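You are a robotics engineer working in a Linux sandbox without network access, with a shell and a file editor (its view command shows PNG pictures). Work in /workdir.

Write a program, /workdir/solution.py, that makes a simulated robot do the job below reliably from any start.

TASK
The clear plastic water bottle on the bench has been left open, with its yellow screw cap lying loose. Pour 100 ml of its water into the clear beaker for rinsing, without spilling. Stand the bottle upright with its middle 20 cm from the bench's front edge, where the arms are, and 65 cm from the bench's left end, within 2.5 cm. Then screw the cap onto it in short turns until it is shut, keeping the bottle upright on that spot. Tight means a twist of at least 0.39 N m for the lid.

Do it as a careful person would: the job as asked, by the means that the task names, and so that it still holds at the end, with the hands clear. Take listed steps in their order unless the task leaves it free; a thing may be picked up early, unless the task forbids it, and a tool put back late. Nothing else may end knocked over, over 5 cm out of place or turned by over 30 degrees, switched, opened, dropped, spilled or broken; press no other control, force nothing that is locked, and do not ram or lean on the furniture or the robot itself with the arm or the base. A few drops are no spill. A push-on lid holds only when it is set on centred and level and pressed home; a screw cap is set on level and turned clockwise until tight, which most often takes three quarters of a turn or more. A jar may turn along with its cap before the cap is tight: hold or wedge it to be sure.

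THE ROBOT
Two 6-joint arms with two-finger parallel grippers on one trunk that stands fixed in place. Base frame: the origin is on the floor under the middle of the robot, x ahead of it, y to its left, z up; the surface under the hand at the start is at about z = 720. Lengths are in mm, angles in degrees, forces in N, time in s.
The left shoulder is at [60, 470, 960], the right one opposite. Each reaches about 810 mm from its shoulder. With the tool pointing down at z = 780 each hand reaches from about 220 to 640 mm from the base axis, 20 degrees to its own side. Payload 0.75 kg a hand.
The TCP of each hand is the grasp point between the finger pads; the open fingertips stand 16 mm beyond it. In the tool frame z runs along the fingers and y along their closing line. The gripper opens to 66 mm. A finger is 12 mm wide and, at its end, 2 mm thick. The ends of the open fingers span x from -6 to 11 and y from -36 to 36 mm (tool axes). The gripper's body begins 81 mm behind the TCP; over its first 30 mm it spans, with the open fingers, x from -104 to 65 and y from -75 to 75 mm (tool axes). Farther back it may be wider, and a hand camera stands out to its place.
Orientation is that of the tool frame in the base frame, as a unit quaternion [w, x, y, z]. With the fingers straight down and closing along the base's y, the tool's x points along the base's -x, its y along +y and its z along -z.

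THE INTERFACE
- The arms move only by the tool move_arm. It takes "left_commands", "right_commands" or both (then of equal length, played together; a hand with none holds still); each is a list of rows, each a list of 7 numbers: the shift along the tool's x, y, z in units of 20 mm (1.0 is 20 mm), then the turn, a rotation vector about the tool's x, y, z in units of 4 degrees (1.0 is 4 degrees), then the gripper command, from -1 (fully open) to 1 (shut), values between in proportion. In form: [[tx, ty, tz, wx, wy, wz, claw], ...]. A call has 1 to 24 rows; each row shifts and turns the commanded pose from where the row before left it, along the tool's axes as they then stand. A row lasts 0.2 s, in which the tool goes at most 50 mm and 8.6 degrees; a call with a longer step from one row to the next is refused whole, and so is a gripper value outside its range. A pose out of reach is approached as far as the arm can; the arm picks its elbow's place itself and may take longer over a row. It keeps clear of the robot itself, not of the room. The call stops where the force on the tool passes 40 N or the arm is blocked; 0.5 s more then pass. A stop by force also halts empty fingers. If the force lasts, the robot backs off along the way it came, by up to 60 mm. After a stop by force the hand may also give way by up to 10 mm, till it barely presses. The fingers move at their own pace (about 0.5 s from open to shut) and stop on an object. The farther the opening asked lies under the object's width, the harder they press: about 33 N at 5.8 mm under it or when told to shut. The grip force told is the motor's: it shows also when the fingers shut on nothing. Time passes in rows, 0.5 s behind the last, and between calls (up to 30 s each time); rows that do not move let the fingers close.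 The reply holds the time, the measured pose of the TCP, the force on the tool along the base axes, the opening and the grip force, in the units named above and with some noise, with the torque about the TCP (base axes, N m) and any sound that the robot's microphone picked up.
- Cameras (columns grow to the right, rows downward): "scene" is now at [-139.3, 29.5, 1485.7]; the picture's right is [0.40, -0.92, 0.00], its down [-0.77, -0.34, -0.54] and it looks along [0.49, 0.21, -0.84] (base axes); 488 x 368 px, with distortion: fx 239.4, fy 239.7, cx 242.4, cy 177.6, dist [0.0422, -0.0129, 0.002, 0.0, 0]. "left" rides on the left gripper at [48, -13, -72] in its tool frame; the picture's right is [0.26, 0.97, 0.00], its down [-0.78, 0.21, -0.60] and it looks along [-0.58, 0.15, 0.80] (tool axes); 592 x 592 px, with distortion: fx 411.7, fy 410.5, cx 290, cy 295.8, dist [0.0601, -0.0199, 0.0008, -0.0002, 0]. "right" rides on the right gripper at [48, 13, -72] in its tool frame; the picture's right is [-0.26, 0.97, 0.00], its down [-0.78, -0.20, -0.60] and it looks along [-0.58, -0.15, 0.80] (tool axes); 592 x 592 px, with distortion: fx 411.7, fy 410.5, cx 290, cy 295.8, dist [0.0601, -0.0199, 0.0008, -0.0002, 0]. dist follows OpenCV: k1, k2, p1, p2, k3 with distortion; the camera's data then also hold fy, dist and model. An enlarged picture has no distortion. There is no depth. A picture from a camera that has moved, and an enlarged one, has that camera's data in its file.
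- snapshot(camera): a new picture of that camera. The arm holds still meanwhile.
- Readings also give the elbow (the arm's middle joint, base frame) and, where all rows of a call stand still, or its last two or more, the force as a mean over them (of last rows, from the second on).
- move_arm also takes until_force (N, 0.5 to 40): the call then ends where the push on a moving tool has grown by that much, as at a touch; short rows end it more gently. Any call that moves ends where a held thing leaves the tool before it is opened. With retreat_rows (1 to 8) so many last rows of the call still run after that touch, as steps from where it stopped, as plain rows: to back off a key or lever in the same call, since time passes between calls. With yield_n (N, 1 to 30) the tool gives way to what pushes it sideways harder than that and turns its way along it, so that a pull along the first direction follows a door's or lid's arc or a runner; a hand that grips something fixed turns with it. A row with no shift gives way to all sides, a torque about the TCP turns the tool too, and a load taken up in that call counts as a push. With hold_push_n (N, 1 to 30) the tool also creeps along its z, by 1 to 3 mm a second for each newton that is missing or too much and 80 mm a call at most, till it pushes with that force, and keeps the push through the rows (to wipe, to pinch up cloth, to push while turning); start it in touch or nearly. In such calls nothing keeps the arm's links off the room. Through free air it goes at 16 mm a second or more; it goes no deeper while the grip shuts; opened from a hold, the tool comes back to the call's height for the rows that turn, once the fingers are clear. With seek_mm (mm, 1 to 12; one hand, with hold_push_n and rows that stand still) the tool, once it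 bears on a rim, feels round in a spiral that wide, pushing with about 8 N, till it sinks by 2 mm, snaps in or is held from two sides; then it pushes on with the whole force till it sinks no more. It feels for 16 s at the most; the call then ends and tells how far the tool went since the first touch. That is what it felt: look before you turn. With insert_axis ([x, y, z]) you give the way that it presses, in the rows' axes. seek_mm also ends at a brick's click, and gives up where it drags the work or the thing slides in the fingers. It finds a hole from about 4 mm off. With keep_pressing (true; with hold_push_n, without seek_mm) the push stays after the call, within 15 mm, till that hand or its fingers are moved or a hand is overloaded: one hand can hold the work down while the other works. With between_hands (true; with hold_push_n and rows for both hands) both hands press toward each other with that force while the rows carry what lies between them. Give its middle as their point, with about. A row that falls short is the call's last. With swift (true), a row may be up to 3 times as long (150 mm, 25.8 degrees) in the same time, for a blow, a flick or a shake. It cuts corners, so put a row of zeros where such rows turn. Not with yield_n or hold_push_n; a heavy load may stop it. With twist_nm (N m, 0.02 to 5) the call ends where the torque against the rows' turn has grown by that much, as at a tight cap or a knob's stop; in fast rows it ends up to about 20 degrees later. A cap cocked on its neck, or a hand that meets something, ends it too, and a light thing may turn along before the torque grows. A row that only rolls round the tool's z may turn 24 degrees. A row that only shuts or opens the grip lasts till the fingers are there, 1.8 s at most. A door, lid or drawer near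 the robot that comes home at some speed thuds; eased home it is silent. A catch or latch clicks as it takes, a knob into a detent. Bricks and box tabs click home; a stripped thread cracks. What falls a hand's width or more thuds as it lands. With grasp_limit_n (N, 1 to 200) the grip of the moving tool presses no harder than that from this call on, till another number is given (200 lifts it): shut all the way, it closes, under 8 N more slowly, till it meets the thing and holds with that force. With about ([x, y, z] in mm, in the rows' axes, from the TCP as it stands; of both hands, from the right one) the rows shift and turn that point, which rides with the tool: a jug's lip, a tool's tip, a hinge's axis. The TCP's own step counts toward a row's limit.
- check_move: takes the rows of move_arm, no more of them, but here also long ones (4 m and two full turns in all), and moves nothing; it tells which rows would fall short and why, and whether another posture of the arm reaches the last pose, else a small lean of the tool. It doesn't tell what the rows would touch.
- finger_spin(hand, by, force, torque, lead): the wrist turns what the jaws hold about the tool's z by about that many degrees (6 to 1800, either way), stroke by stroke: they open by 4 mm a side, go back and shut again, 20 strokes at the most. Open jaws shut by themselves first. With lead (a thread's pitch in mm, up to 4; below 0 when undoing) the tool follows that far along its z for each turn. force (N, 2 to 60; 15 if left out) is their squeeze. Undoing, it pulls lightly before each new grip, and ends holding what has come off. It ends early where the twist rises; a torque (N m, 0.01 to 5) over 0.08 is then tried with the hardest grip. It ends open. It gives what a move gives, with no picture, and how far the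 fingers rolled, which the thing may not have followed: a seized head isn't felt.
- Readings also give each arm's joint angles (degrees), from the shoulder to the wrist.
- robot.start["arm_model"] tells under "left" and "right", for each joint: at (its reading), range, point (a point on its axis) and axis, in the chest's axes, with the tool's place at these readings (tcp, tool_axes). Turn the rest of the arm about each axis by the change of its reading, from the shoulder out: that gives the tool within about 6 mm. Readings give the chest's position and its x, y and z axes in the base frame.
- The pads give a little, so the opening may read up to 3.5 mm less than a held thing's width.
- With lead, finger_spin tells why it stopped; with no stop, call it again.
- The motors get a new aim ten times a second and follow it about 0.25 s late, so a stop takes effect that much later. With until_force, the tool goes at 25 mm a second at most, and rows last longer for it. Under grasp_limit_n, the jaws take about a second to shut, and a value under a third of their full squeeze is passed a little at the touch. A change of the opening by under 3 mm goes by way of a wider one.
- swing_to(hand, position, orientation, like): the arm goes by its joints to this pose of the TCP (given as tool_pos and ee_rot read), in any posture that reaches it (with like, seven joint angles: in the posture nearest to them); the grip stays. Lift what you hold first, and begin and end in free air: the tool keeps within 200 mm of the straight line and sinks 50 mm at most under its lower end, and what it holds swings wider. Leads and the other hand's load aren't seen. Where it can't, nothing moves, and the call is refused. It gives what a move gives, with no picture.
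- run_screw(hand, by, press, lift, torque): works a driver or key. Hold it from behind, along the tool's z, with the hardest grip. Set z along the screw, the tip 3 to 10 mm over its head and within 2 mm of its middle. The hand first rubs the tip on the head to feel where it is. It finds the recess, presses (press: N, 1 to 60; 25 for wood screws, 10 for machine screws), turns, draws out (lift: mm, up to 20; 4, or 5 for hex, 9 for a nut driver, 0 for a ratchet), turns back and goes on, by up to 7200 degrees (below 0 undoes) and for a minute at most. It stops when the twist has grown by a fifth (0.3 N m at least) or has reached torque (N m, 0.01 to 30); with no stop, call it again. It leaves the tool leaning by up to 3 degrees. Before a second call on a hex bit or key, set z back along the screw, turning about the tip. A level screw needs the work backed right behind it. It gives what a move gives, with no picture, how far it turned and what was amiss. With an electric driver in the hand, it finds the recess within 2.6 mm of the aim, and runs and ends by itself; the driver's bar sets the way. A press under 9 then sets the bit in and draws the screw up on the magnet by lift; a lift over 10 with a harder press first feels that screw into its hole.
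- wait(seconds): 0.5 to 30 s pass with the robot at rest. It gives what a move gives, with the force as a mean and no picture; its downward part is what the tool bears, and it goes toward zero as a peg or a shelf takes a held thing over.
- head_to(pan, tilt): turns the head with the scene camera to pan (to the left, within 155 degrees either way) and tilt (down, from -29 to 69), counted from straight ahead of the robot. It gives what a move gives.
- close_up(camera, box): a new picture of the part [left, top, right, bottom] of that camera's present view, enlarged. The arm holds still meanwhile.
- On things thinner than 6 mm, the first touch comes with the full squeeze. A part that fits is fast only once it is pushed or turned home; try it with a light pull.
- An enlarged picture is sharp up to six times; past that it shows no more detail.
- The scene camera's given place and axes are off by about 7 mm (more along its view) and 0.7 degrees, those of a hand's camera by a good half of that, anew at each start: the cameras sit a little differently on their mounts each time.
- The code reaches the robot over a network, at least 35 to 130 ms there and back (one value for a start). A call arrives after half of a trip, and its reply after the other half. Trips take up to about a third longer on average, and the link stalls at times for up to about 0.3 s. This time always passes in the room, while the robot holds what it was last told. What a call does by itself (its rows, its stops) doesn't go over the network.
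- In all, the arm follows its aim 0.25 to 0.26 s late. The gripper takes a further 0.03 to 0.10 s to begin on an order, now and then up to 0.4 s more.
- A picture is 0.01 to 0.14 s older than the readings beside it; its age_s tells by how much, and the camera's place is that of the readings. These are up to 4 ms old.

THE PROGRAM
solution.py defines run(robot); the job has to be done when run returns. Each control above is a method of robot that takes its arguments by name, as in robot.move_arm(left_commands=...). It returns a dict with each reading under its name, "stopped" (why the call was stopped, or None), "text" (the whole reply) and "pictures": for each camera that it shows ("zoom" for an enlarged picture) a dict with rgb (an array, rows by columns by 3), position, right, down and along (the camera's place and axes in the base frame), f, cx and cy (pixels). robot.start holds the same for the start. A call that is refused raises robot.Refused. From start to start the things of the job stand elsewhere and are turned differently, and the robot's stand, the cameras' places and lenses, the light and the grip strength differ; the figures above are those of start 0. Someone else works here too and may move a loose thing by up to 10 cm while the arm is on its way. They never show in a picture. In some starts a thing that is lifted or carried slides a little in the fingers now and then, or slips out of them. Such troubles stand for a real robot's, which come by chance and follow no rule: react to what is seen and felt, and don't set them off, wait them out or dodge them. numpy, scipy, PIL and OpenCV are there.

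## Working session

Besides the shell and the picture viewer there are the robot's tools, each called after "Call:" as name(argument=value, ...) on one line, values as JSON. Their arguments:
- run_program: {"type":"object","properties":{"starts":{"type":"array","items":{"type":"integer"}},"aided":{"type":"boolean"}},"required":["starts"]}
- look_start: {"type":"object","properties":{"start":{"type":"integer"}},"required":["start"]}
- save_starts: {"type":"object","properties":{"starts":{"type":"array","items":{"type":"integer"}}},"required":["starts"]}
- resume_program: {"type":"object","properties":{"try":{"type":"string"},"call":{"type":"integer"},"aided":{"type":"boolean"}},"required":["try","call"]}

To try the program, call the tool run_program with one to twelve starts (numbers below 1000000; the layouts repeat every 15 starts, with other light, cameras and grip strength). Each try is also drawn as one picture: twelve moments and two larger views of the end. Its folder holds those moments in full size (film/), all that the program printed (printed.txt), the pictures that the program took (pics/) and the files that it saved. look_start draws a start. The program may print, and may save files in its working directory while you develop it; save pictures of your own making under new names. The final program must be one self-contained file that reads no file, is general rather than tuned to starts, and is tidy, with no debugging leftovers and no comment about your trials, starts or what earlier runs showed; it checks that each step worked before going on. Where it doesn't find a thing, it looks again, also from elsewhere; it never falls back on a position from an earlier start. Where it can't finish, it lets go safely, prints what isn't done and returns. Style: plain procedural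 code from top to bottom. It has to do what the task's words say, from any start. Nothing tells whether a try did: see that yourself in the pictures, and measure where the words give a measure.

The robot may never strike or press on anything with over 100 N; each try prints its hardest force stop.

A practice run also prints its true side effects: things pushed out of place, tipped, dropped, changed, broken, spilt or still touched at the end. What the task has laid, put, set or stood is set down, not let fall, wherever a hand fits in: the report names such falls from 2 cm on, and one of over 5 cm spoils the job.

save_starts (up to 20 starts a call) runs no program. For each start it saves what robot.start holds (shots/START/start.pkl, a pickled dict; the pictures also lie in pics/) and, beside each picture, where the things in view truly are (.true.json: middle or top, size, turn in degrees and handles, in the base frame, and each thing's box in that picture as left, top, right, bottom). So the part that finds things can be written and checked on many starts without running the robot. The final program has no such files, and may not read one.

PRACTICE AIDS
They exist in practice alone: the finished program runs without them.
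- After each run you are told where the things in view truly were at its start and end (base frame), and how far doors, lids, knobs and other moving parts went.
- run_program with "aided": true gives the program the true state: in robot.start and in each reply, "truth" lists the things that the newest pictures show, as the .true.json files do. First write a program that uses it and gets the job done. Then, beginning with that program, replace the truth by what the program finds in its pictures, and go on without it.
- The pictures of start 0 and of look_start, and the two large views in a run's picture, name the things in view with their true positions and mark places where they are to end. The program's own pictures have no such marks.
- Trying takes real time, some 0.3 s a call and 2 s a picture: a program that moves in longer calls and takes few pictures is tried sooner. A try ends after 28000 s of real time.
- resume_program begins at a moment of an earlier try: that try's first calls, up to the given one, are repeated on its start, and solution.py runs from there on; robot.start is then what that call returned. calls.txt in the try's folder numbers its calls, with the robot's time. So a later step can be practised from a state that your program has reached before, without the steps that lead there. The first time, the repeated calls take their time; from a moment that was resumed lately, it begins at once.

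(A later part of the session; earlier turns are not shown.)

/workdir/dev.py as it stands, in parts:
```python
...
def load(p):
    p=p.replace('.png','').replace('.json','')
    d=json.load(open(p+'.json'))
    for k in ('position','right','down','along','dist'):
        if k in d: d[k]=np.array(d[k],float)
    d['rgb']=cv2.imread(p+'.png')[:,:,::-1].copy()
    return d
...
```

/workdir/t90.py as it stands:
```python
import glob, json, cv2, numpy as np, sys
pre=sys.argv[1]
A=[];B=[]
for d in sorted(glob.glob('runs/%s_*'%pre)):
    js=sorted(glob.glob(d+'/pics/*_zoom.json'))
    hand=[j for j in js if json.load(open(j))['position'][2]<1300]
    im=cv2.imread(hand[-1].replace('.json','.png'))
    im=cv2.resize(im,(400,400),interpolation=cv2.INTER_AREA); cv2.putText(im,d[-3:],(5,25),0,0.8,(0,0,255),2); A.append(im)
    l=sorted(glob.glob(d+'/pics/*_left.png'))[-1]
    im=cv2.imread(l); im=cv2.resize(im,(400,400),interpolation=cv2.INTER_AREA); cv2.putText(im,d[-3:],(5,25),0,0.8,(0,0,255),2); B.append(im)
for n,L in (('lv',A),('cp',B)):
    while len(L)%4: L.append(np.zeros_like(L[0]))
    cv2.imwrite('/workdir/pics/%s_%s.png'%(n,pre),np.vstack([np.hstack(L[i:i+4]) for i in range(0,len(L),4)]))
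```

View /workdir/pics/lv_034.png

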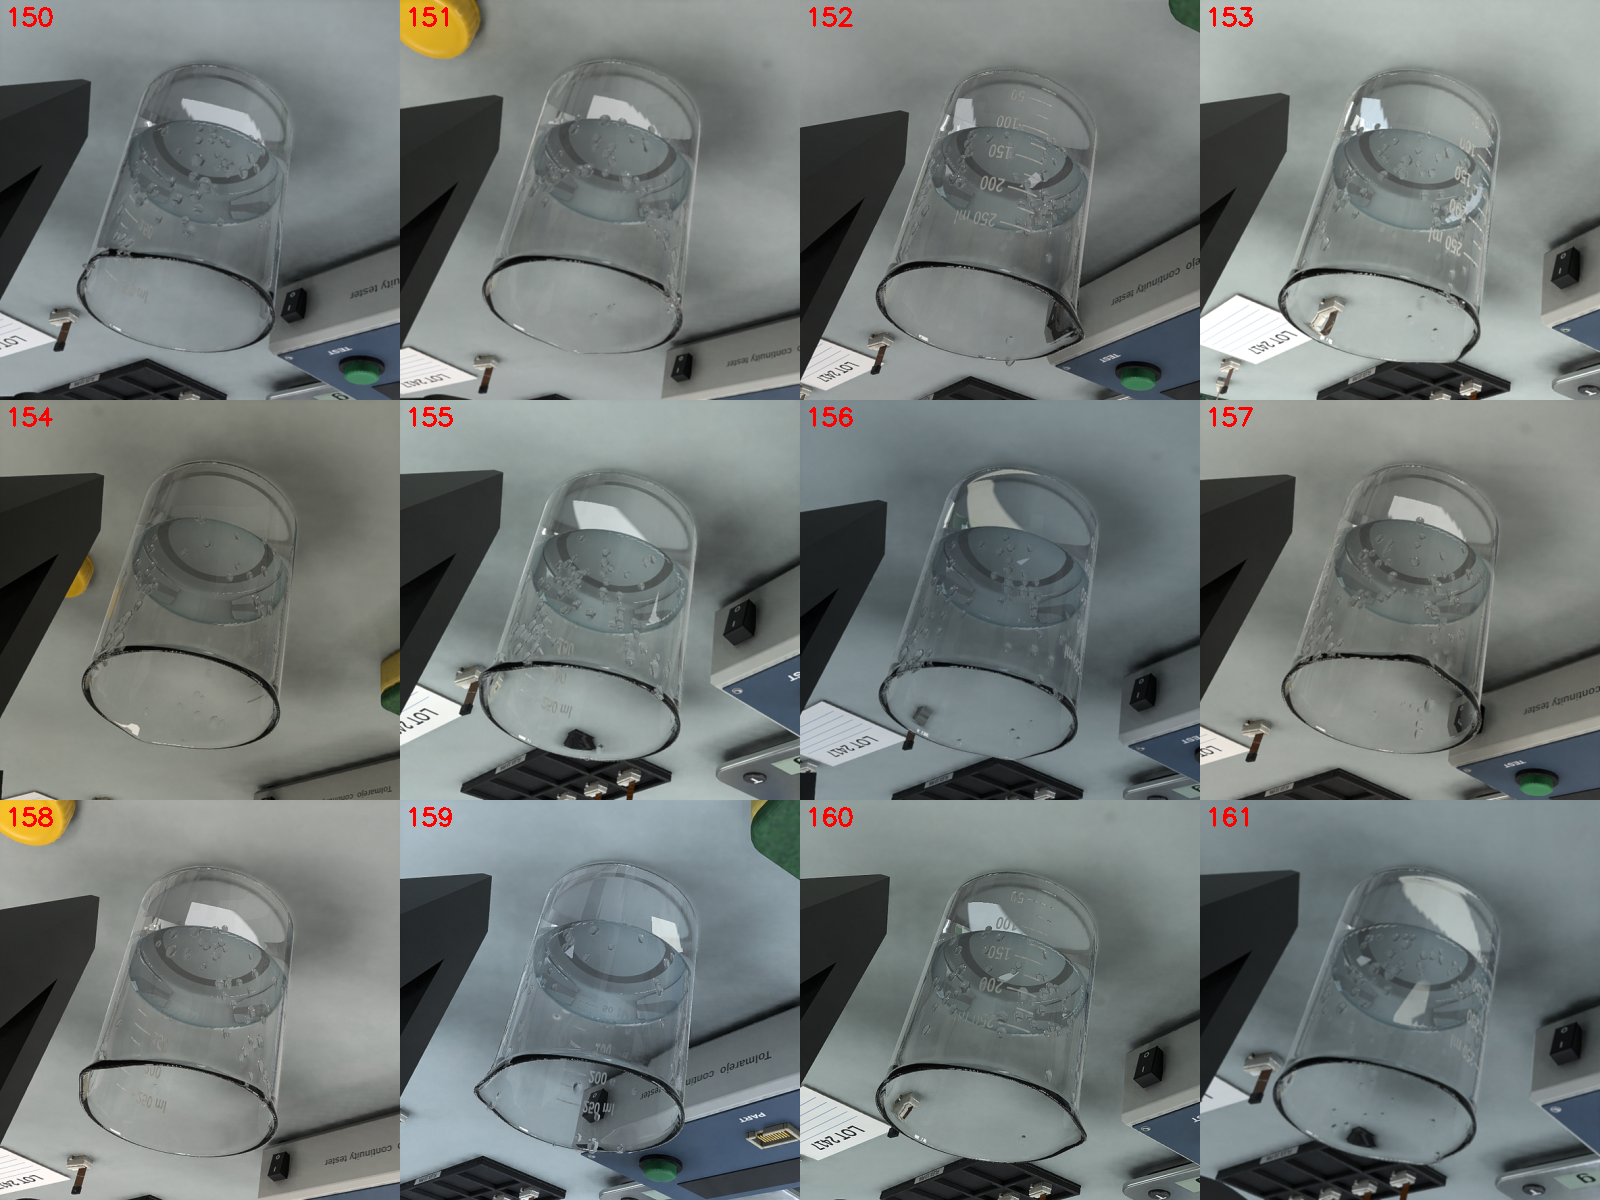

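View /workdir/pics/cp_034.png

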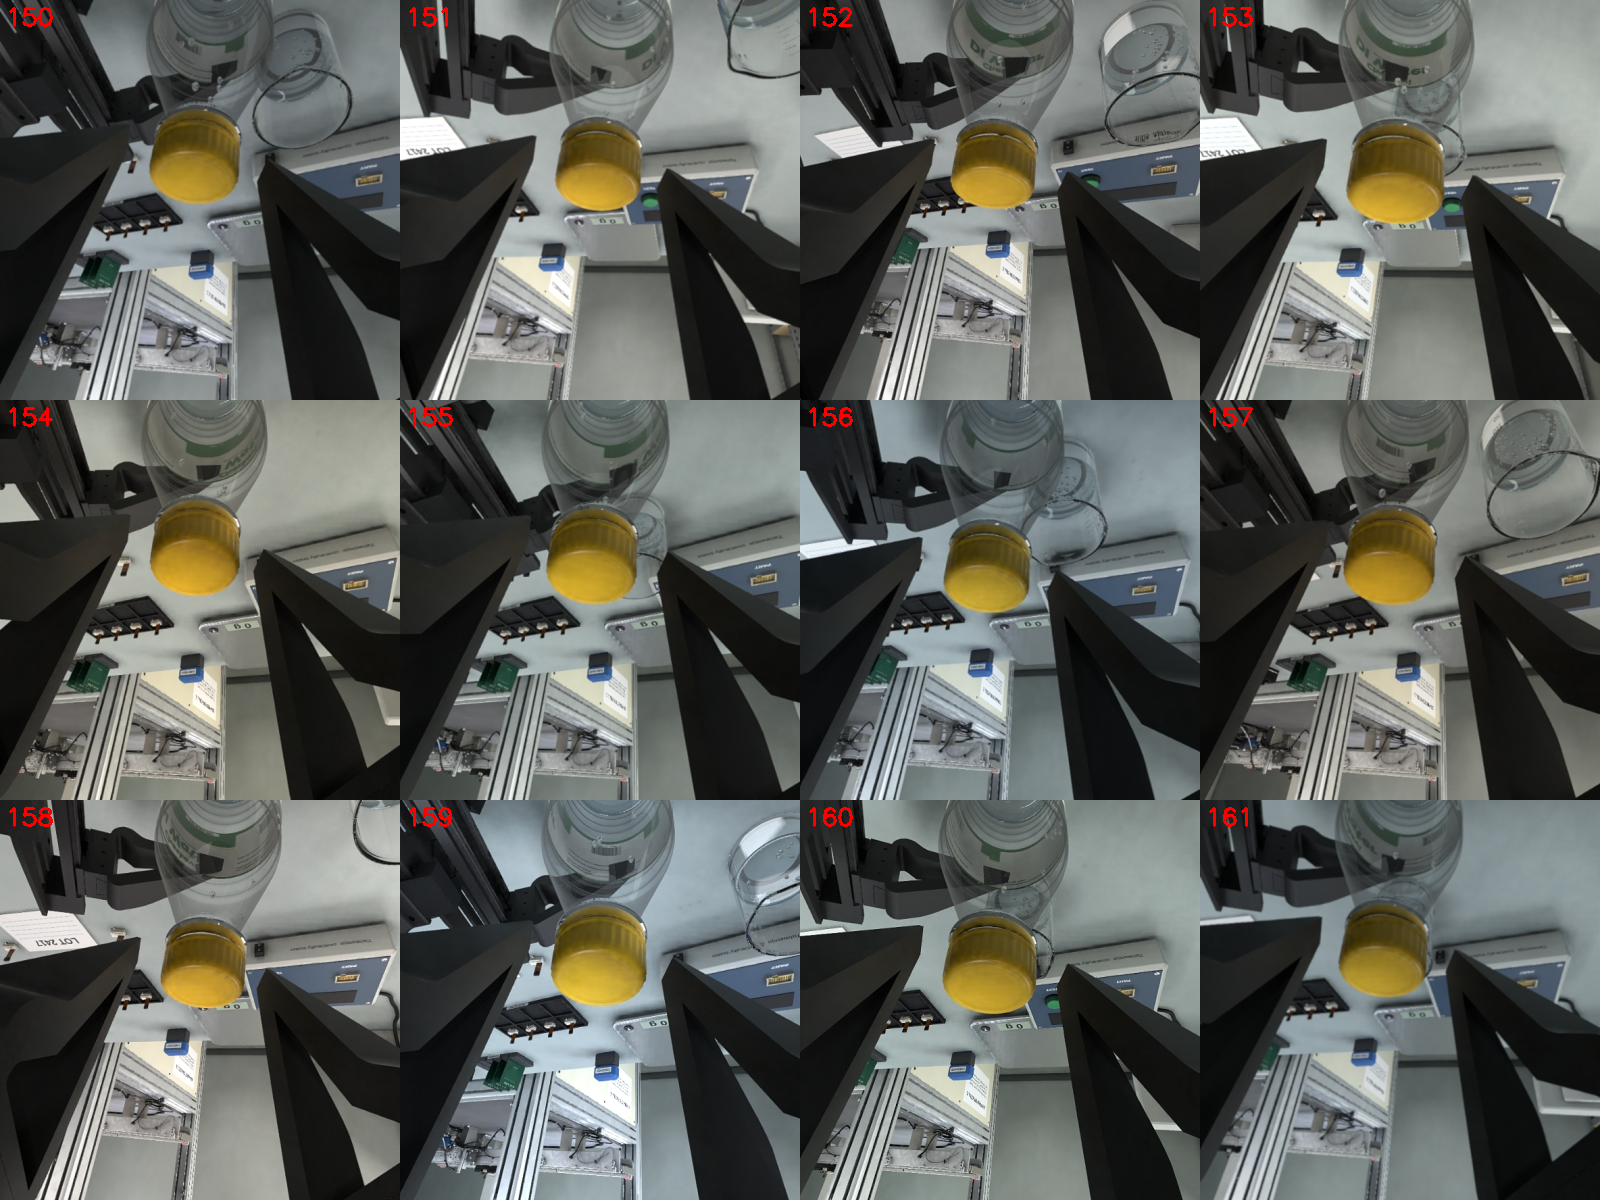

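Call:
run_program(starts=[162,163,164,165,166,167,168,169,172,177,178,179])

```text
start 162: the program ran to its end; ended at 608 s after 479 calls; force stops 0; side effects: none; picture: runs/035_start162/film.png
truly, at the start (base frame, mm): deionised water bottle middle [421.0, -207.0, 826.0], turned 94.0 degrees; lab beaker middle [534.0, -35.0, 767.0], turned 149.0 degrees; bench top top [560.0, -320.0, 720.0], turned -90.0 degrees; lid middle [340.0, 100.0, 726.0], turned -90.0 degrees; sponge middle [520.0, 230.0, 735.0]; tester switch middle [607.0, 0.0, 746.0], turned to -12.0 degrees (shut -12.0, open 12.0); lot card middle [540.0, -300.0, 721.0], turned -95.0 degrees; tester socket contacts middle [648.0, 100.0, 773.0], slid to -0.0 (shut 0.0, open 2.0); test button middle [650.0, 18.0, 776.0], slid to -0.0 (shut 0.0, open 3.0); creased connector part middle [559.0, -190.0, 736.0], turned -105.0 degrees; connector part middle [554.0, -385.0, 736.0], turned -98.0 degrees; continuity tester middle [670.0, 60.0, 748.0], turned -90.0 degrees
truly, at the end (base frame, mm): deionised water bottle middle [403.0, 6.0, 826.0], turned 90.0 degrees; lab beaker middle [534.0, -35.0, 767.0], turned 149.0 degrees; bench top top [560.0, -320.0, 720.0], turned -90.0 degrees; lid middle [403.0, 6.0, 930.0], turned 42.0 degrees; lot card middle [540.0, -300.0, 721.0], turned -95.0 degrees; creased connector part middle [559.0, -190.0, 736.0], turned -105.0 degrees; connector part middle [554.0, -385.0, 736.0], turned -98.0 degrees; ioniser fan middle [620.0, 549.0, 835.0], turned to -0.0 degrees (shut 0.0, open 360.0); part tray middle [700.0, -300.0, 724.0], turned -90.0 degrees; connector part middle [723.0, -276.0, 739.0], turned -93.0 degrees; connector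 part middle [723.0, -230.0, 739.0], turned -87.0 degrees; bench ioniser middle [620.0, 547.0, 812.0], turned -90.0 degrees; connector part middle [723.0, -324.0, 739.0], turned -82.0 degrees; tester switch middle [607.0, 0.0, 746.0], turned to -12.0 degrees (shut -12.0, open 12.0); test button middle [650.0, 18.0, 776.0], slid to -0.0 (shut 0.0, open 3.0); circuit board middle [580.0, -560.0, 723.0], turned -82.0 degrees
truly, parts that move: tester switch turns from -12 (shut) to 12 (open) degrees: -12 at the start, -12 to -12 on the way, -12 at the end; tester socket contacts slides from 0 (shut) to 2 (open) mm: -0 at the start, -0 to -0 on the way, -0 at the end; test button slides from 0 (shut) to 3 (open) mm: -0 at the start, -0 to -0 on the way, -0 at the end; ioniser fan turns from 0 (shut) to 360 (open) degrees: -0 at the start, -0 to -0 on the way, -0 at the end; ioniser switch turns from -12 (shut) to 12 (open) degrees: -12 at the start, -12 to -12 on the way, -12 at the end; flux remover spray trigger turns from 0 (shut) to 20 (open) degrees: -0 at the start, -0 to -0 on the way, -0 at the end; board two forty-three socket contacts slides from 0 (shut) to 2 (open) mm: -0 at the start, -0 to -0 on the way, -0 at the end; parts scale tare button slides from 0 (shut) to 2 (open) mm: -0 at the start, -0 to -0 on the way, -0 at the end
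Poured 105 ml; the bottle stands shut on its spot.

start 163: the program ran to its end; ended at 687 s after 557 calls; force stops 0; side effects: none; picture: runs/035_start163/film.png
truly, at the start (base frame, mm): deionised water bottle middle [516.0, -88.0, 826.0], turned -118.0 degrees; lab beaker middle [504.0, 109.0, 767.0], turned 169.0 degrees; bench top top [610.0, -320.0, 720.0], turned -90.0 degrees; lid middle [390.0, 100.0, 726.0], turned -90.0 degrees; sponge middle [570.0, 230.0, 735.0]
truly, at the end (base frame, mm): deionised water bottle middle [455.0, 19.0, 826.0], turned -118.0 degrees; lab beaker middle [504.0, 109.0, 767.0], turned 169.0 degrees; bench top top [610.0, -320.0, 720.0], turned -90.0 degrees; lid middle [455.0, 19.0, 930.0], turned -13.0 degrees; lot card middle [590.0, -300.0, 721.0], turned -95.0 degrees; creased connector part middle [609.0, -190.0, 736.0], turned -105.0 degrees; ioniser fan middle [670.0, 549.0, 835.0], turned to -0.0 degrees (shut 0.0, open 360.0); part tray middle [750.0, -300.0, 724.0], turned -90.0 degrees; tester switch middle [657.0, 0.0, 746.0], turned to -12.0 degrees (shut -12.0, open 12.0); bench ioniser middle [670.0, 547.0, 812.0], turned -90.0 degrees; connector part middle [773.0, -276.0, 739.0], turned -93.0 degrees; connector part middle [773.0, -230.0, 739.0], turned -87.0 degrees
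truly, parts that move: ioniser fan turns from 0 (shut) to 360 (open) degrees: -0 at the start, -0 to -0 on the way, -0 at the end; ioniser switch turns from -12 (shut) to 12 (open) degrees: -12 at the start, -12 to -12 on the way, -12 at the end; tester socket contacts slides from 0 (shut) to 2 (open) mm: -0 at the start, -0 to -0 on the way, -0 at the end; test button slides from 0 (shut) to 3 (open) mm: -0 at the start, -0 to -0 on the way, -0 at the end; tester switch turns from -12 (shut) to 12 (open) degrees: -12 at the start, -12 to -12 on the way, -12 at the end; parts scale tare button slides from 0 (shut) to 2 (open) mm: -0 at the start, -0 to -0 on the way, -0 at the end
Poured 102 ml; the bottle stands shut on its spot.

start 164: the program ran to its end; ended at 586 s after 475 calls; force stops 0; side effects: none; picture: runs/035_start164/film.png
truly, at the start (base frame, mm): deionised water bottle middle [374.0, -192.0, 826.0], turned 20.0 degrees; lab beaker middle [429.0, 109.0, 767.0], turned -161.0 degrees; bench top top [510.0, -320.0, 720.0], turned -90.0 degrees; lid middle [290.0, 100.0, 726.0], turned -90.0 degrees; creased connector part middle [509.0, -190.0, 736.0], turned -105.0 degrees; lot card middle [490.0, -300.0, 721.0], turned -95.0 degrees; tester switch middle [557.0, 0.0, 746.0], turned to -12.0 degrees (shut -12.0, open 12.0); test button middle [600.0, 18.0, 776.0], slid to -0.0 (shut 0.0, open 3.0); connector part middle [504.0, -385.0, 736.0], turned -98.0 degrees; sponge middle [470.0, 230.0, 735.0]; tester socket contacts middle [598.0, 100.0, 773.0], slid to -0.0 (shut 0.0, open 2.0)
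truly, at the end (base frame, mm): deionised water bottle middle [348.0, 11.0, 826.0], turned 17.0 degrees; lab beaker middle [429.0, 109.0, 767.0], turned -161.0 degrees; bench top top [510.0, -320.0, 720.0], turned -90.0 degrees; lid middle [348.0, 11.0, 930.0], turned 51.0 degrees; lot card middle [490.0, -300.0, 721.0], turned -95.0 degrees; creased connector part middle [509.0, -190.0, 736.0], turned -105.0 degrees; connector part middle [504.0, -385.0, 736.0], turned -98.0 degrees; ioniser fan middle [570.0, 548.0, 835.0], turned to -0.0 degrees (shut 0.0, open 360.0); part tray middle [650.0, -300.0, 724.0], turned -90.0 degrees; connector part middle [673.0, -277.0, 739.0], turned -93.0 degrees; connector part middle [673.0, -230.0, 739.0], turned -87.0 degrees; connector part middle [673.0, -324.0, 739.0], turned -82.0 degrees; bench ioniser middle [570.0, 547.0, 812.0], turned -90.0 degrees; tester switch middle [557.0, 0.0, 746.0], turned to -12.0 degrees (shut -12.0, open 12.0); connector part middle [673.0, -371.0, 739.0], turned -96.0 degrees; test button middle [600.0, 18.0, 776.0], slid to -0.0 (shut 0.0, open 3.0)
truly, parts that move: tester switch turns from -12 (shut) to 12 (open) degrees: -12 at the start, -12 to -12 on the way, -12 at the end; test button slides from 0 (shut) to 3 (open) mm: -0 at the start, -0 to -0 on the way, -0 at the end; tester socket contacts slides from 0 (shut) to 2 (open) mm: -0 at the start, -0 to -0 on the way, -0 at the end; ioniser fan turns from 0 (shut) to 360 (open) degrees: -0 at the start, -0 to -0 on the way, -0 at the end; board two forty-three socket contacts slides from 0 (shut) to 2 (open) mm: -0 at the start, -0 to -0 on the way, -0 at the end; flux remover spray trigger turns from 0 (shut) to 20 (open) degrees: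 -0 at the start, -0 to -0 on the way, -0 at the end; ioniser switch turns from -12 (shut) to 12 (open) degrees: -12 at the start, -12 to -12 on the way, -12 at the end; parts scale tare button slides from 0 (shut) to 2 (open) mm: -0 at the start, -0 to -0 on the way, -0 at the end
Poured 103 ml; the bottle stands shut on its spot.

start 165: the program ran to its end; ended at 522 s after 404 calls; force stops 0; side effects: none; picture: runs/035_start165/film.png
truly, at the start (base frame, mm): deionised water bottle middle [360.0, -56.0, 826.0], turned -81.0 degrees; lab beaker middle [441.0, 45.0, 767.0], turned -8.0 degrees; bench top top [510.0, -320.0, 720.0], turned -90.0 degrees; lid middle [290.0, 100.0, 726.0], turned -90.0 degrees; sponge middle [470.0, 230.0, 735.0]; creased connector part middle [509.0, -190.0, 736.0], turned -105.0 degrees; tester socket contacts middle [598.0, 100.0, 773.0], slid to -0.0 (shut 0.0, open 2.0); lot card middle [490.0, -300.0, 721.0], turned -95.0 degrees; test button middle [600.0, 18.0, 776.0], slid to -0.0 (shut 0.0, open 3.0); continuity tester middle [620.0, 60.0, 748.0], turned -90.0 degrees; connector part middle [504.0, -385.0, 736.0], turned -98.0 degrees
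truly, at the end (base frame, mm): deionised water bottle middle [352.0, 12.0, 826.0], turned -83.0 degrees; lab beaker middle [441.0, 45.0, 767.0], turned -8.0 degrees; bench top top [510.0, -320.0, 720.0], turned -90.0 degrees; lid middle [352.0, 12.0, 930.0], turned 59.0 degrees; lot card middle [490.0, -300.0, 721.0], turned -95.0 degrees; creased connector part middle [509.0, -190.0, 736.0], turned -105.0 degrees; connector part middle [504.0, -385.0, 736.0], turned -98.0 degrees; ioniser fan middle [570.0, 549.0, 835.0], turned to -0.0 degrees (shut 0.0, open 360.0); connector part middle [519.0, -455.0, 736.0], turned -70.0 degrees; part tray middle [650.0, -300.0, 724.0], turned -90.0 degrees; connector part middle [673.0, -276.0, 739.0], turned -93.0 degrees; connector part middle [673.0, -230.0, 739.0], turned -87.0 degrees; bench ioniser middle [570.0, 547.0, 812.0], turned -90.0 degrees; connector part middle [673.0, -324.0, 739.0], turned -82.0 degrees; tester switch middle [557.0, 0.0, 746.0], turned to -12.0 degrees (shut -12.0, open 12.0); connector part middle [673.0, -370.0, 739.0], turned -96.0 degrees
truly, parts that move: tester socket contacts slides from 0 (shut) to 2 (open) mm: -0 at the start, -0 to -0 on the way, -0 at the end; test button slides from 0 (shut) to 3 (open) mm: -0 at the start, -0 to -0 on the way, -0 at the end; ioniser fan turns from 0 (shut) to 360 (open) degrees: -0 at the start, -0 to -0 on the way, -0 at the end; flux remover spray trigger turns from 0 (shut) to 20 (open) degrees: -0 at the start, -0 to -0 on the way, -0 at the end; ioniser switch turns from -12 (shut) to 12 (open) degrees: -12 at the start, -12 to -12 on the way, -12 at the end; tester switch turns from -12 (shut) to 12 (open) degrees: -12 at the start,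 -12 to -12 on the way, -12 at the end; parts scale tare button slides from 0 (shut) to 2 (open) mm: -0 at the start, -0 to -0 on the way, -0 at the end; board two forty-three socket contacts slides from 0 (shut) to 2 (open) mm: -0 at the start, -0 to -0 on the way, -0 at the end
Poured 101 ml; the bottle stands shut on its spot.

start 166: the program ran to its end; ended at 516 s after 413 calls; force stops 0; side effects: none; picture: runs/035_start166/film.png
truly, at the start (base frame, mm): deionised water bottle middle [541.0, -96.0, 826.0], turned 149.0 degrees; lab beaker middle [474.0, 165.0, 767.0], turned 125.0 degrees; bench top top [610.0, -270.0, 720.0], turned -90.0 degrees; lid middle [390.0, 150.0, 726.0], turned -90.0 degrees; sponge middle [570.0, 280.0, 735.0]; creased connector part middle [609.0, -140.0, 736.0], turned -105.0 degrees; lot card middle [590.0, -250.0, 721.0], turned -95.0 degrees; tester socket contacts middle [698.0, 150.0, 773.0], slid to -0.0 (shut 0.0, open 2.0); tester switch middle [657.0, 50.0, 746.0], turned to -12.0 degrees (shut -12.0, open 12.0)
truly, at the end (base frame, mm): deionised water bottle middle [454.0, 67.0, 826.0], turned 156.0 degrees; lab beaker middle [474.0, 165.0, 767.0], turned 125.0 degrees; bench top top [610.0, -270.0, 720.0], turned -90.0 degrees; lid middle [454.0, 67.0, 930.0], turned 2.0 degrees; lot card middle [590.0, -250.0, 721.0], turned -95.0 degrees; creased connector part middle [609.0, -140.0, 736.0], turned -105.0 degrees; ioniser fan middle [670.0, 599.0, 835.0], turned to -0.0 degrees (shut 0.0, open 360.0); part tray middle [750.0, -250.0, 724.0], turned -90.0 degrees; circuit board middle [630.0, -510.0, 723.0], turned -82.0 degrees; connector part middle [773.0, -226.0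, 739.0], turned -93.0 degrees
truly, parts that move: tester socket contacts slides from 0 (shut) to 2 (open) mm: -0 at the start, -0 to -0 on the way, -0 at the end; tester switch turns from -12 (shut) to 12 (open) degrees: -12 at the start, -12 to -12 on the way, -12 at the end; ioniser fan turns from 0 (shut) to 360 (open) degrees: -0 at the start, -0 to -0 on the way, -0 at the end; ioniser switch turns from -12 (shut) to 12 (open) degrees: -12 at the start, -12 to -12 on the way, -12 at the end; test button slides from 0 (shut) to 3 (open) mm: -0 at the start, -0 to -0 on the way, -0 at the end; board two forty-three socket contacts slides from 0 (shut) to 2 (open) mm: -0 at the start, -0 to -0 on the way, -0 at the end; parts scale tare button slides from 0 (shut) to 2 (open) mm: -0 at the start, -0 to -0 on the way, -0 at the end
Poured 102 ml; the bottle stands shut on its spot.

start 167: the program ran to its end; ended at 588 s after 460 calls; force stops 0; side effects: none; picture: runs/035_start167/film.png
truly, at the start (base frame, mm): deionised water bottle middle [374.0, -198.0, 826.0], turned 65.0 degrees; lab beaker middle [514.0, 34.0, 767.0], turned -152.0 degrees; bench top top [560.0, -370.0, 720.0], turned -90.0 degrees; lid middle [340.0, 50.0, 726.0], turned -90.0 degrees; sponge middle [520.0, 180.0, 735.0]; creased connector part middle [559.0, -240.0, 736.0], turned -105.0 degrees; lot card middle [540.0, -350.0, 721.0], turned -95.0 degrees; tester switch middle [607.0, -50.0, 746.0], turned to -12.0 degrees (shut -12.0, open 12.0)
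truly, at the end (base frame, mm): deionised water bottle middle [398.0, -40.0, 826.0], turned 58.0 degrees; lab beaker middle [514.0, 34.0, 767.0], turned -152.0 degrees; bench top top [560.0, -370.0, 720.0], turned -90.0 degrees; lid middle [398.0, -40.0, 930.0], turned 56.0 degrees; creased connector part middle [559.0, -240.0, 736.0], turned -105.0 degrees; lot card middle [540.0, -350.0, 721.0], turned -95.0 degrees; ioniser fan middle [620.0, 498.0, 835.0], turned to -0.0 degrees (shut 0.0, open 360.0); tester switch middle [607.0, -50.0, 746.0], turned to -12.0 degrees (shut -12.0, open 12.0); test button middle [650.0, -32.0, 776.0], slid to -0.0 (shut 0.0, open 3.0); bench ioniser middle [620.0, 497.0, 812.0], turned -90.0 degrees; part tray middle [700.0, -350.0, 724.0], turned -90.0 degrees; connector part middle [723.0, -280.0, 739.0], turned -87.0 degrees; connector part middle [723.0, -327.0, 739.0], turned -93.0 degrees; connector part middle [723.0, -374.0, 739.0], turned -82.0 degrees; parts scale tare button middle [764.0, -175.0, 739.0], slid to -0.0 (shut 0.0, open 2.0); connector part middle [723.0, -421.0, 739.0], turned -96.0 degrees
truly, parts that move: tester switch turns from -12 (shut) to 12 (open) degrees: -12 at the start, -12 to -12 on the way, -12 at the end; ioniser fan turns from 0 (shut) to 360 (open) degrees: -0 at the start, -0 to -0 on the way, -0 at the end; ioniser switch turns from -12 (shut) to 12 (open) degrees: -12 at the start, -12 to -12 on the way, -12 at the end; tester socket contacts slides from 0 (shut) to 2 (open) mm: -0 at the start, -0 to -0 on the way, -0 at the end; test button slides from 0 (shut) to 3 (open) mm: -0 at the start, -0 to -0 on the way, -0 at the end; board two forty-three socket contacts slides from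 0 (shut) to 2 (open) mm: -0 at the start, -0 to -0 on the way, -0 at the end; parts scale tare button slides from 0 (shut) to 2 (open) mm: -0 at the start, -0 to -0 on the way, -0 at the end
Poured 98 ml; the bottle stands shut on its spot.

start 168: the program ran to its end; ended at 573 s after 426 calls; force stops 0; side effects: none; picture: runs/035_start168/film.png
truly, at the start (base frame, mm): deionised water bottle middle [376.0, -47.0, 826.0], turned 70.0 degrees; lab beaker middle [562.0, 54.0, 767.0], turned 170.0 degrees; bench top top [610.0, -270.0, 720.0], turned -90.0 degrees; lid middle [390.0, 150.0, 726.0], turned -90.0 degrees; creased connector part middle [609.0, -140.0, 736.0], turned -105.0 degrees; lot card middle [590.0, -250.0, 721.0], turned -95.0 degrees
truly, at the end (base frame, mm): deionised water bottle middle [453.0, 62.0, 826.0], turned 54.0 degrees; lab beaker middle [562.0, 54.0, 767.0], turned 170.0 degrees; bench top top [610.0, -270.0, 720.0], turned -90.0 degrees; lot card middle [590.0, -250.0, 721.0], turned -95.0 degrees; lid middle [453.0, 62.0, 930.0], turned 53.0 degrees; creased connector part middle [609.0, -140.0, 736.0], turned -105.0 degrees; ioniser fan middle [670.0, 599.0, 835.0], turned to -0.0 degrees (shut 0.0, open 360.0); part tray middle [750.0, -250.0, 724.0], turned -90.0 degrees; connector part middle [773.0, -226.0, 739.0], turned -93.0 degrees
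truly, parts that move: ioniser fan turns from 0 (shut) to 360 (open) degrees: -0 at the start, -0 to -0 on the way, -0 at the end; ioniser switch turns from -12 (shut) to 12 (open) degrees: -12 at the start, -12 to -12 on the way, -12 at the end; tester socket contacts slides from 0 (shut) to 2 (open) mm: -0 at the start, -0 to -0 on the way, -0 at the end; test button slides from 0 (shut) to 3 (open) mm: -0 at the start, -0 to -0 on the way, -0 at the end; tester switch turns from -12 (shut) to 12 (open) degrees: -12 at the start, -12 to -12 on the way, -12 at the end; board two forty-three socket contacts slides from 0 (shut) to 2 (open) mm: -0 at the start, -0 to -0 on the way, -0 at the end; parts scale tare button slides from 0 (shut) to 2 (open) mm: -0 at the start, -0 to -0 on the way, -0 at the end
Poured 101 ml; the bottle stands shut on its spot.

start 169: the program ran to its end; ended at 557 s after 422 calls; force stops 0; side effects: none; picture: runs/035_start169/film.png
truly, at the start (base frame, mm): deionised water bottle middle [559.0, -48.0, 826.0], turned 95.0 degrees; lab beaker middle [371.0, 182.0, 767.0], turned 106.0 degrees; bench top top [560.0, -320.0, 720.0], turned -90.0 degrees; lid middle [340.0, 100.0, 726.0], turned -90.0 degrees; sponge middle [520.0, 230.0, 735.0]; creased connector part middle [559.0, -190.0, 736.0], turned -105.0 degrees; tester switch middle [607.0, 0.0, 746.0], turned to -12.0 degrees (shut -12.0, open 12.0); test button middle [650.0, 18.0, 776.0], slid to -0.0 (shut 0.0, open 3.0); lot card middle [540.0, -300.0, 721.0], turned -95.0 degrees; tester socket contacts middle [648.0, 100.0, 773.0], slid to -0.0 (shut 0.0, open 2.0)
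truly, at the end (base frame, mm): deionised water bottle middle [398.0, 11.0, 826.0], turned 110.0 degrees; lab beaker middle [371.0, 182.0, 767.0], turned 106.0 degrees; bench top top [560.0, -320.0, 720.0], turned -90.0 degrees; lid middle [398.0, 11.0, 930.0], turned -81.0 degrees; lot card middle [540.0, -300.0, 721.0], turned -95.0 degrees; creased connector part middle [559.0, -190.0, 736.0], turned -105.0 degrees; ioniser fan middle [620.0, 549.0, 835.0], turned to -0.0 degrees (shut 0.0, open 360.0); part tray middle [700.0, -300.0, 724.0], turned -90.0 degrees; bench ioniser middle [620.0, 547.0, 812.0], turned -90.0 degrees; connector part middle [723.0, -276.0, 739.0], turned -93.0 degrees; connector part middle [723.0, -230.0, 739.0], turned -87.0 degrees; tester switch middle [607.0, 0.0, 746.0], turned to -12.0 degrees (shut -12.0, open 12.0); connector part middle [723.0, -324.0, 739.0], turned -82.0 degrees; connector part middle [723.0, -370.0, 739.0], turned -96.0 degrees; test button middle [650.0, 18.0, 776.0], slid to -0.0 (shut 0.0, open 3.0)
truly, parts that move: tester switch turns from -12 (shut) to 12 (open) degrees: -12 at the start, -12 to -12 on the way, -12 at the end; test button slides from 0 (shut) to 3 (open) mm: -0 at the start, -0 to -0 on the way, -0 at the end; tester socket contacts slides from 0 (shut) to 2 (open) mm: -0 at the start, -0 to -0 on the way, -0 at the end; ioniser fan turns from 0 (shut) to 360 (open) degrees: -0 at the start, -0 to -0 on the way, -0 at the end; ioniser switch turns from -12 (shut) to 12 (open) degrees: -12 at the start, -12 to -12 on the way, -12 at the end; flux remover spray trigger turns from 0 (shut) to 20 (open) degrees: -0 at the start, -0 to -0 on the way, -0 at the end; parts scale tare button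 slides from 0 (shut) to 2 (open) mm: -0 at the start, -0 to -0 on the way, -0 at the end; board two forty-three socket contacts slides from 0 (shut) to 2 (open) mm: -0 at the start, -0 to -0 on the way, -0 at the end
Poured 100 ml; the bottle stands shut on its spot.

start 172: the program ran to its end; ended at 613 s after 488 calls; force stops 0; side effects: none; picture: runs/035_start172/film.png
truly, at the start (base frame, mm): deionised water bottle middle [400.0, -70.0, 826.0], turned -90.0 degrees; lab beaker middle [439.0, 72.0, 767.0], turned -67.0 degrees; bench top top [510.0, -320.0, 720.0], turned -90.0 degrees; lid middle [290.0, 100.0, 726.0], turned -90.0 degrees; sponge middle [470.0, 230.0, 735.0]; tester socket contacts middle [598.0, 100.0, 773.0], slid to -0.0 (shut 0.0, open 2.0); tester switch middle [557.0, 0.0, 746.0], turned to -12.0 degrees (shut -12.0, open 12.0); test button middle [600.0, 18.0, 776.0], slid to -0.0 (shut 0.0, open 3.0); continuity tester middle [620.0, 60.0, 748.0], turned -90.0 degrees
truly, at the end (base frame, mm): deionised water bottle middle [348.0, 8.0, 826.0], turned -82.0 degrees; lab beaker middle [372.0, 91.0, 767.0], turned -69.0 degrees; bench top top [510.0, -320.0, 720.0], turned -90.0 degrees; lid middle [348.0, 8.0, 930.0], turned 39.0 degrees; lot card middle [490.0, -300.0, 721.0], turned -95.0 degrees; creased connector part middle [509.0, -190.0, 736.0], turned -105.0 degrees; ioniser fan middle [570.0, 548.0, 835.0], turned to -0.0 degrees (shut 0.0, open 360.0); part tray middle [650.0, -300.0, 724.0], turned -90.0 degrees; connector part middle [673.0, -277.0, 739.0], turned -93.0 degrees; connector part middle [673.0, -230.0, 739.0], turned -87.0 degrees; bench ioniser middle [570.0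, 547.0, 812.0], turned -90.0 degrees; connector part middle [673.0, -324.0, 739.0], turned -82.0 degrees; connector part middle [673.0, -371.0, 739.0], turned -96.0 degrees; tester switch middle [557.0, 0.0, 746.0], turned to -12.0 degrees (shut -12.0, open 12.0); test button middle [600.0, 18.0, 776.0], slid to -0.0 (shut 0.0, open 3.0); parts scale tare button middle [714.0, -125.0, 739.0], slid to -0.0 (shut 0.0, open 2.0)
truly, parts that move: tester socket contacts slides from 0 (shut) to 2 (open) mm: -0 at the start, -0 to -0 on the way, -0 at the end; tester switch turns from -12 (shut) to 12 (open) degrees: -12 at the start, -12 to -12 on the way, -12 at the end; test button slides from 0 (shut) to 3 (open) mm: -0 at the start, -0 to -0 on the way, -0 at the end; ioniser fan turns from 0 (shut) to 360 (open) degrees: -0 at the start, -0 to -0 on the way, -0 at the end; flux remover spray trigger turns from 0 (shut) to 20 (open) degrees: -0 at the start, -0 to -0 on the way, -0 at the end; ioniser switch turns from -12 (shut) to 12 (open) degrees: -12 at the start, -12 to -12 on the way, -12 at the end; board two forty-three socket contacts slides from 0 (shut) to 2 (open) mm: -0 at the start, -0 to -0 on the way, -0 at the end; parts scale tare button slides from 0 (shut) to 2 (open) mm: -0 at the start, -0 to -0 on the way, -0 at the end
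pour: the beaker is no longer where it was
Poured 103 ml; the bottle stands shut on its spot.

start 177: the program ran to its end; ended at 588 s after 440 calls; force stops 0; side effects: none; picture: runs/035_start177/film.png
truly, at the start (base frame, mm): deionised water bottle middle [421.0, -207.0, 826.0], turned 93.0 degrees; lab beaker middle [534.0, -35.0, 767.0], turned 149.0 degrees; bench top top [560.0, -320.0, 720.0], turned -90.0 degrees; lid middle [340.0, 100.0, 726.0], turned -90.0 degrees; creased connector part middle [559.0, -190.0, 736.0], turned -105.0 degrees; lot card middle [540.0, -300.0, 721.0], turned -95.0 degrees; connector part middle [554.0, -385.0, 736.0], turned -98.0 degrees; sponge middle [520.0, 230.0, 735.0]; tester switch middle [607.0, 0.0, 746.0], turned to -12.0 degrees (shut -12.0, open 12.0); test button middle [650.0, 18.0, 776.0], slid to -0.0 (shut 0.0, open 3.0); tester socket contacts middle [648.0, 100.0, 773.0], slid to -0.0 (shut 0.0, open 2.0); connector part middle [569.0, -456.0, 736.0], turned -70.0 degrees; continuity tester middle [670.0, 60.0, 748.0], turned -90.0 degrees; part tray middle [700.0, -300.0, 724.0], turned -90.0 degrees
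truly, at the end (base frame, mm): deionised water bottle middle [404.0, 16.0, 826.0], turned 90.0 degrees; lab beaker middle [534.0, -35.0, 767.0], turned 149.0 degrees; bench top top [560.0, -320.0, 720.0], turned -90.0 degrees; lid middle [404.0, 16.0, 930.0], turned 58.0 degrees; lot card middle [540.0, -300.0, 721.0], turned -95.0 degrees; creased connector part middle [559.0, -190.0, 736.0], turned -105.0 degrees; connector part middle [554.0, -385.0, 736.0], turned -98.0 degrees; ioniser fan middle [620.0, 548.0, 835.0], turned to -0.0 degrees (shut 0.0, open 360.0); part tray middle [700.0, -300.0, 724.0], turned -90.0 degrees; connector part middle [723.0, -277.0, 739.0], turned -93.0 degrees; connector part middle [723.0, -230.0, 739.0], turned -87.0 degrees; tester switch middle [607.0, 0.0, 746.0], turned to -12.0 degrees (shut -12.0, open 12.0); connector part middle [723.0, -324.0, 739.0], turned -82.0 degrees; bench ioniser middle [620.0, 547.0, 812.0], turned -90.0 degrees; test button middle [650.0, 18.0, 776.0], slid to -0.0 (shut 0.0, open 3.0); circuit board middle [580.0, -560.0, 723.0], turned -82.0 degrees
truly, parts that move: tester switch turns from -12 (shut) to 12 (open) degrees: -12 at the start, -12 to -12 on the way, -12 at the end; test button slides from 0 (shut) to 3 (open) mm: -0 at the start, -0 to -0 on the way, -0 at the end; tester socket contacts slides from 0 (shut) to 2 (open) mm: -0 at the start, -0 to -0 on the way, -0 at the end; board two forty-three socket contacts slides from 0 (shut) to 2 (open) mm: -0 at the start, -0 to -0 on the way, -0 at the end; ioniser fan turns from 0 (shut) to 360 (open) degrees: -0 at the start, -0 to -0 on the way, -0 at the end; ioniser switch turns from -12 (shut) to 12 (open) degrees: -12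 at the start, -12 to -12 on the way, -12 at the end; flux remover spray trigger turns from 0 (shut) to 20 (open) degrees: -0 at the start, -0 to -0 on the way, -0 at the end; parts scale tare button slides from 0 (shut) to 2 (open) mm: -0 at the start, -0 to -0 on the way, -0 at the end
Poured 101 ml; the bottle stands shut on its spot.

start 178: the program ran to its end; ended at 694 s after 588 calls; force stops 0; side effects: none; picture: runs/035_start178/film.png
truly, at the start (base frame, mm): deionised water bottle middle [516.0, -88.0, 826.0], turned -118.0 degrees; lab beaker middle [504.0, 109.0, 767.0], turned 169.0 degrees; bench top top [610.0, -320.0, 720.0], turned -90.0 degrees; lid middle [390.0, 100.0, 726.0], turned -90.0 degrees; sponge middle [570.0, 230.0, 735.0]; creased connector part middle [609.0, -190.0, 736.0], turned -105.0 degrees; lot card middle [590.0, -300.0, 721.0], turned -95.0 degrees; tester switch middle [657.0, 0.0, 746.0], turned to -12.0 degrees (shut -12.0, open 12.0); tester socket contacts middle [698.0, 100.0, 773.0], slid to -0.0 (shut 0.0, open 2.0)
truly, at the end (base frame, mm): deionised water bottle middle [455.0, 12.0, 826.0], turned -111.0 degrees; lab beaker middle [504.0, 109.0, 767.0], turned 169.0 degrees; bench top top [610.0, -320.0, 720.0], turned -90.0 degrees; lid middle [455.0, 12.0, 930.0], turned -13.0 degrees; lot card middle [590.0, -300.0, 721.0], turned -95.0 degrees; creased connector part middle [609.0, -190.0, 736.0], turned -105.0 degrees; ioniser fan middle [670.0, 549.0, 835.0], turned to -0.0 degrees (shut 0.0, open 360.0); part tray middle [750.0, -300.0, 724.0], turned -90.0 degrees; tester switch middle [657.0, 0.0, 746.0], turned to -12.0 degrees (shut -12.0, open 12.0);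 connector part middle [773.0, -276.0, 739.0], turned -93.0 degrees; connector part middle [773.0, -230.0, 739.0], turned -87.0 degrees
truly, parts that move: tester switch turns from -12 (shut) to 12 (open) degrees: -12 at the start, -12 to -12 on the way, -12 at the end; tester socket contacts slides from 0 (shut) to 2 (open) mm: -0 at the start, -0 to -0 on the way, -0 at the end; ioniser fan turns from 0 (shut) to 360 (open) degrees: -0 at the start, -0 to -0 on the way, -0 at the end; ioniser switch turns from -12 (shut) to 12 (open) degrees: -12 at the start, -12 to -12 on the way, -12 at the end; flux remover spray trigger turns from 0 (shut) to 20 (open) degrees: -0 at the start, -0 to -0 on the way, -0 at the end; test button slides from 0 (shut) to 3 (open) mm: -0 at the start, -0 to -0 on the way, -0 at the end; parts scale tare button slides from 0 (shut) to 2 (open) mm: -0 at the start, -0 to -0 on the way, -0 at the end
pour: the right arm was stopped on its way
Poured 98 ml; the bottle stands shut on its spot.

start 179: the program ran to its end; ended at 564 s after 427 calls; force stops 0; side effects: none; picture: runs/035_start179/film.png
truly, at the start (base frame, mm): deionised water bottle middle [374.0, -192.0, 826.0], turned 20.0 degrees; lab beaker middle [429.0, 110.0, 767.0], turned -161.0 degrees; bench top top [510.0, -320.0, 720.0], turned -90.0 degrees; lid middle [290.0, 100.0, 726.0], turned -90.0 degrees; sponge middle [470.0, 230.0, 735.0]; tester socket contacts middle [598.0, 100.0, 773.0], slid to -0.0 (shut 0.0, open 2.0); tester switch middle [557.0, 0.0, 746.0], turned to -12.0 degrees (shut -12.0, open 12.0); test button middle [600.0, 18.0, 776.0], slid to -0.0 (shut 0.0, open 3.0); creased connector part middle [509.0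, -190.0, 736.0], turned -105.0 degrees; continuity tester middle [620.0, 60.0, 748.0], turned -90.0 degrees; lot card middle [490.0, -300.0, 721.0], turned -95.0 degrees; connector part middle [504.0, -385.0, 736.0], turned -98.0 degrees
truly, at the end (base frame, mm): deionised water bottle middle [354.0, 12.0, 826.0], turned 14.0 degrees; lab beaker middle [429.0, 110.0, 767.0], turned -161.0 degrees; bench top top [510.0, -320.0, 720.0], turned -90.0 degrees; lid middle [354.0, 12.0, 930.0], turned 51.0 degrees; lot card middle [490.0, -300.0, 721.0], turned -95.0 degrees; creased connector part middle [509.0, -190.0, 736.0], turned -105.0 degrees; connector part middle [504.0, -385.0, 736.0], turned -98.0 degrees; ioniser fan middle [570.0, 549.0, 835.0], turned to -0.0 degrees (shut 0.0, open 360.0); connector part middle [519.0, -455.0, 736.0], turned -70.0 degrees; part tray middle [650.0, -300.0, 724.0], turned -90.0 degrees; connector part middle [673.0, -276.0, 739.0], turned -93.0 degrees; connector part middle [673.0, -230.0, 739.0], turned -87.0 degrees; bench ioniser middle [570.0, 547.0, 812.0], turned -90.0 degrees; connector part middle [673.0, -324.0, 739.0], turned -82.0 degrees; tester switch middle [557.0, 0.0, 746.0], turned to -12.0 degrees (shut -12.0, open 12.0); connector part middle [673.0, -370.0, 739.0], turned -96.0 degrees
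truly, parts that move: tester socket contacts slides from 0 (shut) to 2 (open) mm: -0 at the start, -0 to -0 on the way, -0 at the end; tester switch turns from -12 (shut) to 12 (open) degrees: -12 at the start, -12 to -12 on the way, -12 at the end; test button slides from 0 (shut) to 3 (open) mm: -0 at the start, -0 to -0 on the way, -0 at the end; ioniser fan turns from 0 (shut) to 360 (open) degrees: -0 at the start, -0 to -0 on the way, -0 at the end; flux remover spray trigger turns from 0 (shut) to 20 (open) degrees: -0 at the start, -0 to -0 on the way, -0 at the end; ioniser switch turns from -12 (shut) to 12 (open) degrees: -12 at the start, -12 to -12 on the way, -12 at the end; parts scale tare button slides from 0 (shut) to 2 (open) mm: -0 at the start, -0 to -0 on the way, -0 at the end; board two forty-three socket contacts slides from 0 (shut) to 2 (open) mm: -0 at the start, -0 to -0 on the way, -0 at the end
Poured 99 ml; the bottle stands shut on its spot.
```

```bash
cd /workdir && python3 t90.py 035 && cat > t91.py <<'E'
import glob, json, sys, numpy as np
for d in sys.argv[1:]:
    print(d)
    for j in sorted(glob.glob(d+'/pics/*.json')):
        c=json.load(open(j)); n=j.split('/')[-1][:-5]
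        if 'right' in n and int(n[:3])>60: print(' ',n,np.round(c['position']).astype(int),np.round(c['along'],2))
E
python3 t91.py runs/035_start178 | head -70; grep -v "move_arm$\|wait$\|snapshot$\|close_up$" runs/035_start178/calls.txt | head
```

```text
runs/035_start178
  061_right [ 294  -69 1077] [ 0.74  0.13 -0.66]
  064_right [ 282   -1 1056] [ 0.76  0.11 -0.64]
  068_right [ 385  -41 1041] [ 0.66  0.07 -0.75]
  071_right [ 380 -129 1093] [ 0.66  0.11 -0.75]
  075_right [ 446 -153 1059] [ 0.52  0.41 -0.75]
  078_right [ 334 -198 1054] [ 0.69  0.17 -0.7 ]
  082_right [ 430 -236 1087] [-0.44  0.41 -0.8 ]
  110_right [ 423 -216  791] [0.7  0.56 0.44]
  114_right [ 433 -202  792] [0.7  0.57 0.43]
  123_right [ 449 -181  795] [0.7  0.56 0.44]
  136_right [ 466 -156  794] [0.71 0.56 0.43]
  179_right [ 429 -212  792] [0.7  0.57 0.44]
  184_right [ 437 -198  792] [0.71 0.56 0.43]
  200_right [ 451 -176  795] [0.7  0.56 0.44]
  212_right [ 470 -152  795] [0.7  0.57 0.44]
  215_right [ 463 -153  940] [0.71 0.59 0.39]
  224_right [490 -18 960] [0.94 0.18 0.3 ]
  238_right [519 -68 852] [0.64 0.74 0.17]
  249_right [525 -62 854] [0.64 0.74 0.18]
  255_right [527 -62 856] [0.63 0.76 0.16]
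  261_right [528 -64 859] [0.62 0.77 0.14]
  266_right [529 -65 861] [0.6  0.79 0.12]
  272_right [530 -66 863] [0.59 0.8  0.09]
  278_right [531 -67 866] [0.58 0.81 0.07]
  283_right [532 -68 868] [0.57 0.82 0.05]
  289_right [533 -68 871] [0.56 0.83 0.02]
  294_right [534 -68 874] [0.55 0.84 0.  ]
  300_right [535 -69 876] [ 0.54  0.84 -0.02]
  305_right [535 -69 877] [ 0.54  0.84 -0.02]
  313_right [503 -15 930] [0.92 0.18 0.35]
  319_right [504 -13 936] [0.92 0.18 0.36]
  323_right [ 368 -308  964] [0.83 0.38 0.4 ]
  363_right [396 -60 971] [0.71 0.59 0.37]
  368_right [400 -60 822] [0.72 0.59 0.36]
  382_right [401 -58 799] [0.72 0.59 0.37]
  388_right [406 -55 795] [0.7  0.56 0.43]
  521_right [406 -53 793] [0.7  0.57 0.44]
  525_right [406 -54 793] [0.7  0.56 0.44]
1 1.2 s head_to
76 114.8 s swing_to
139 174.0 s swing_to
```

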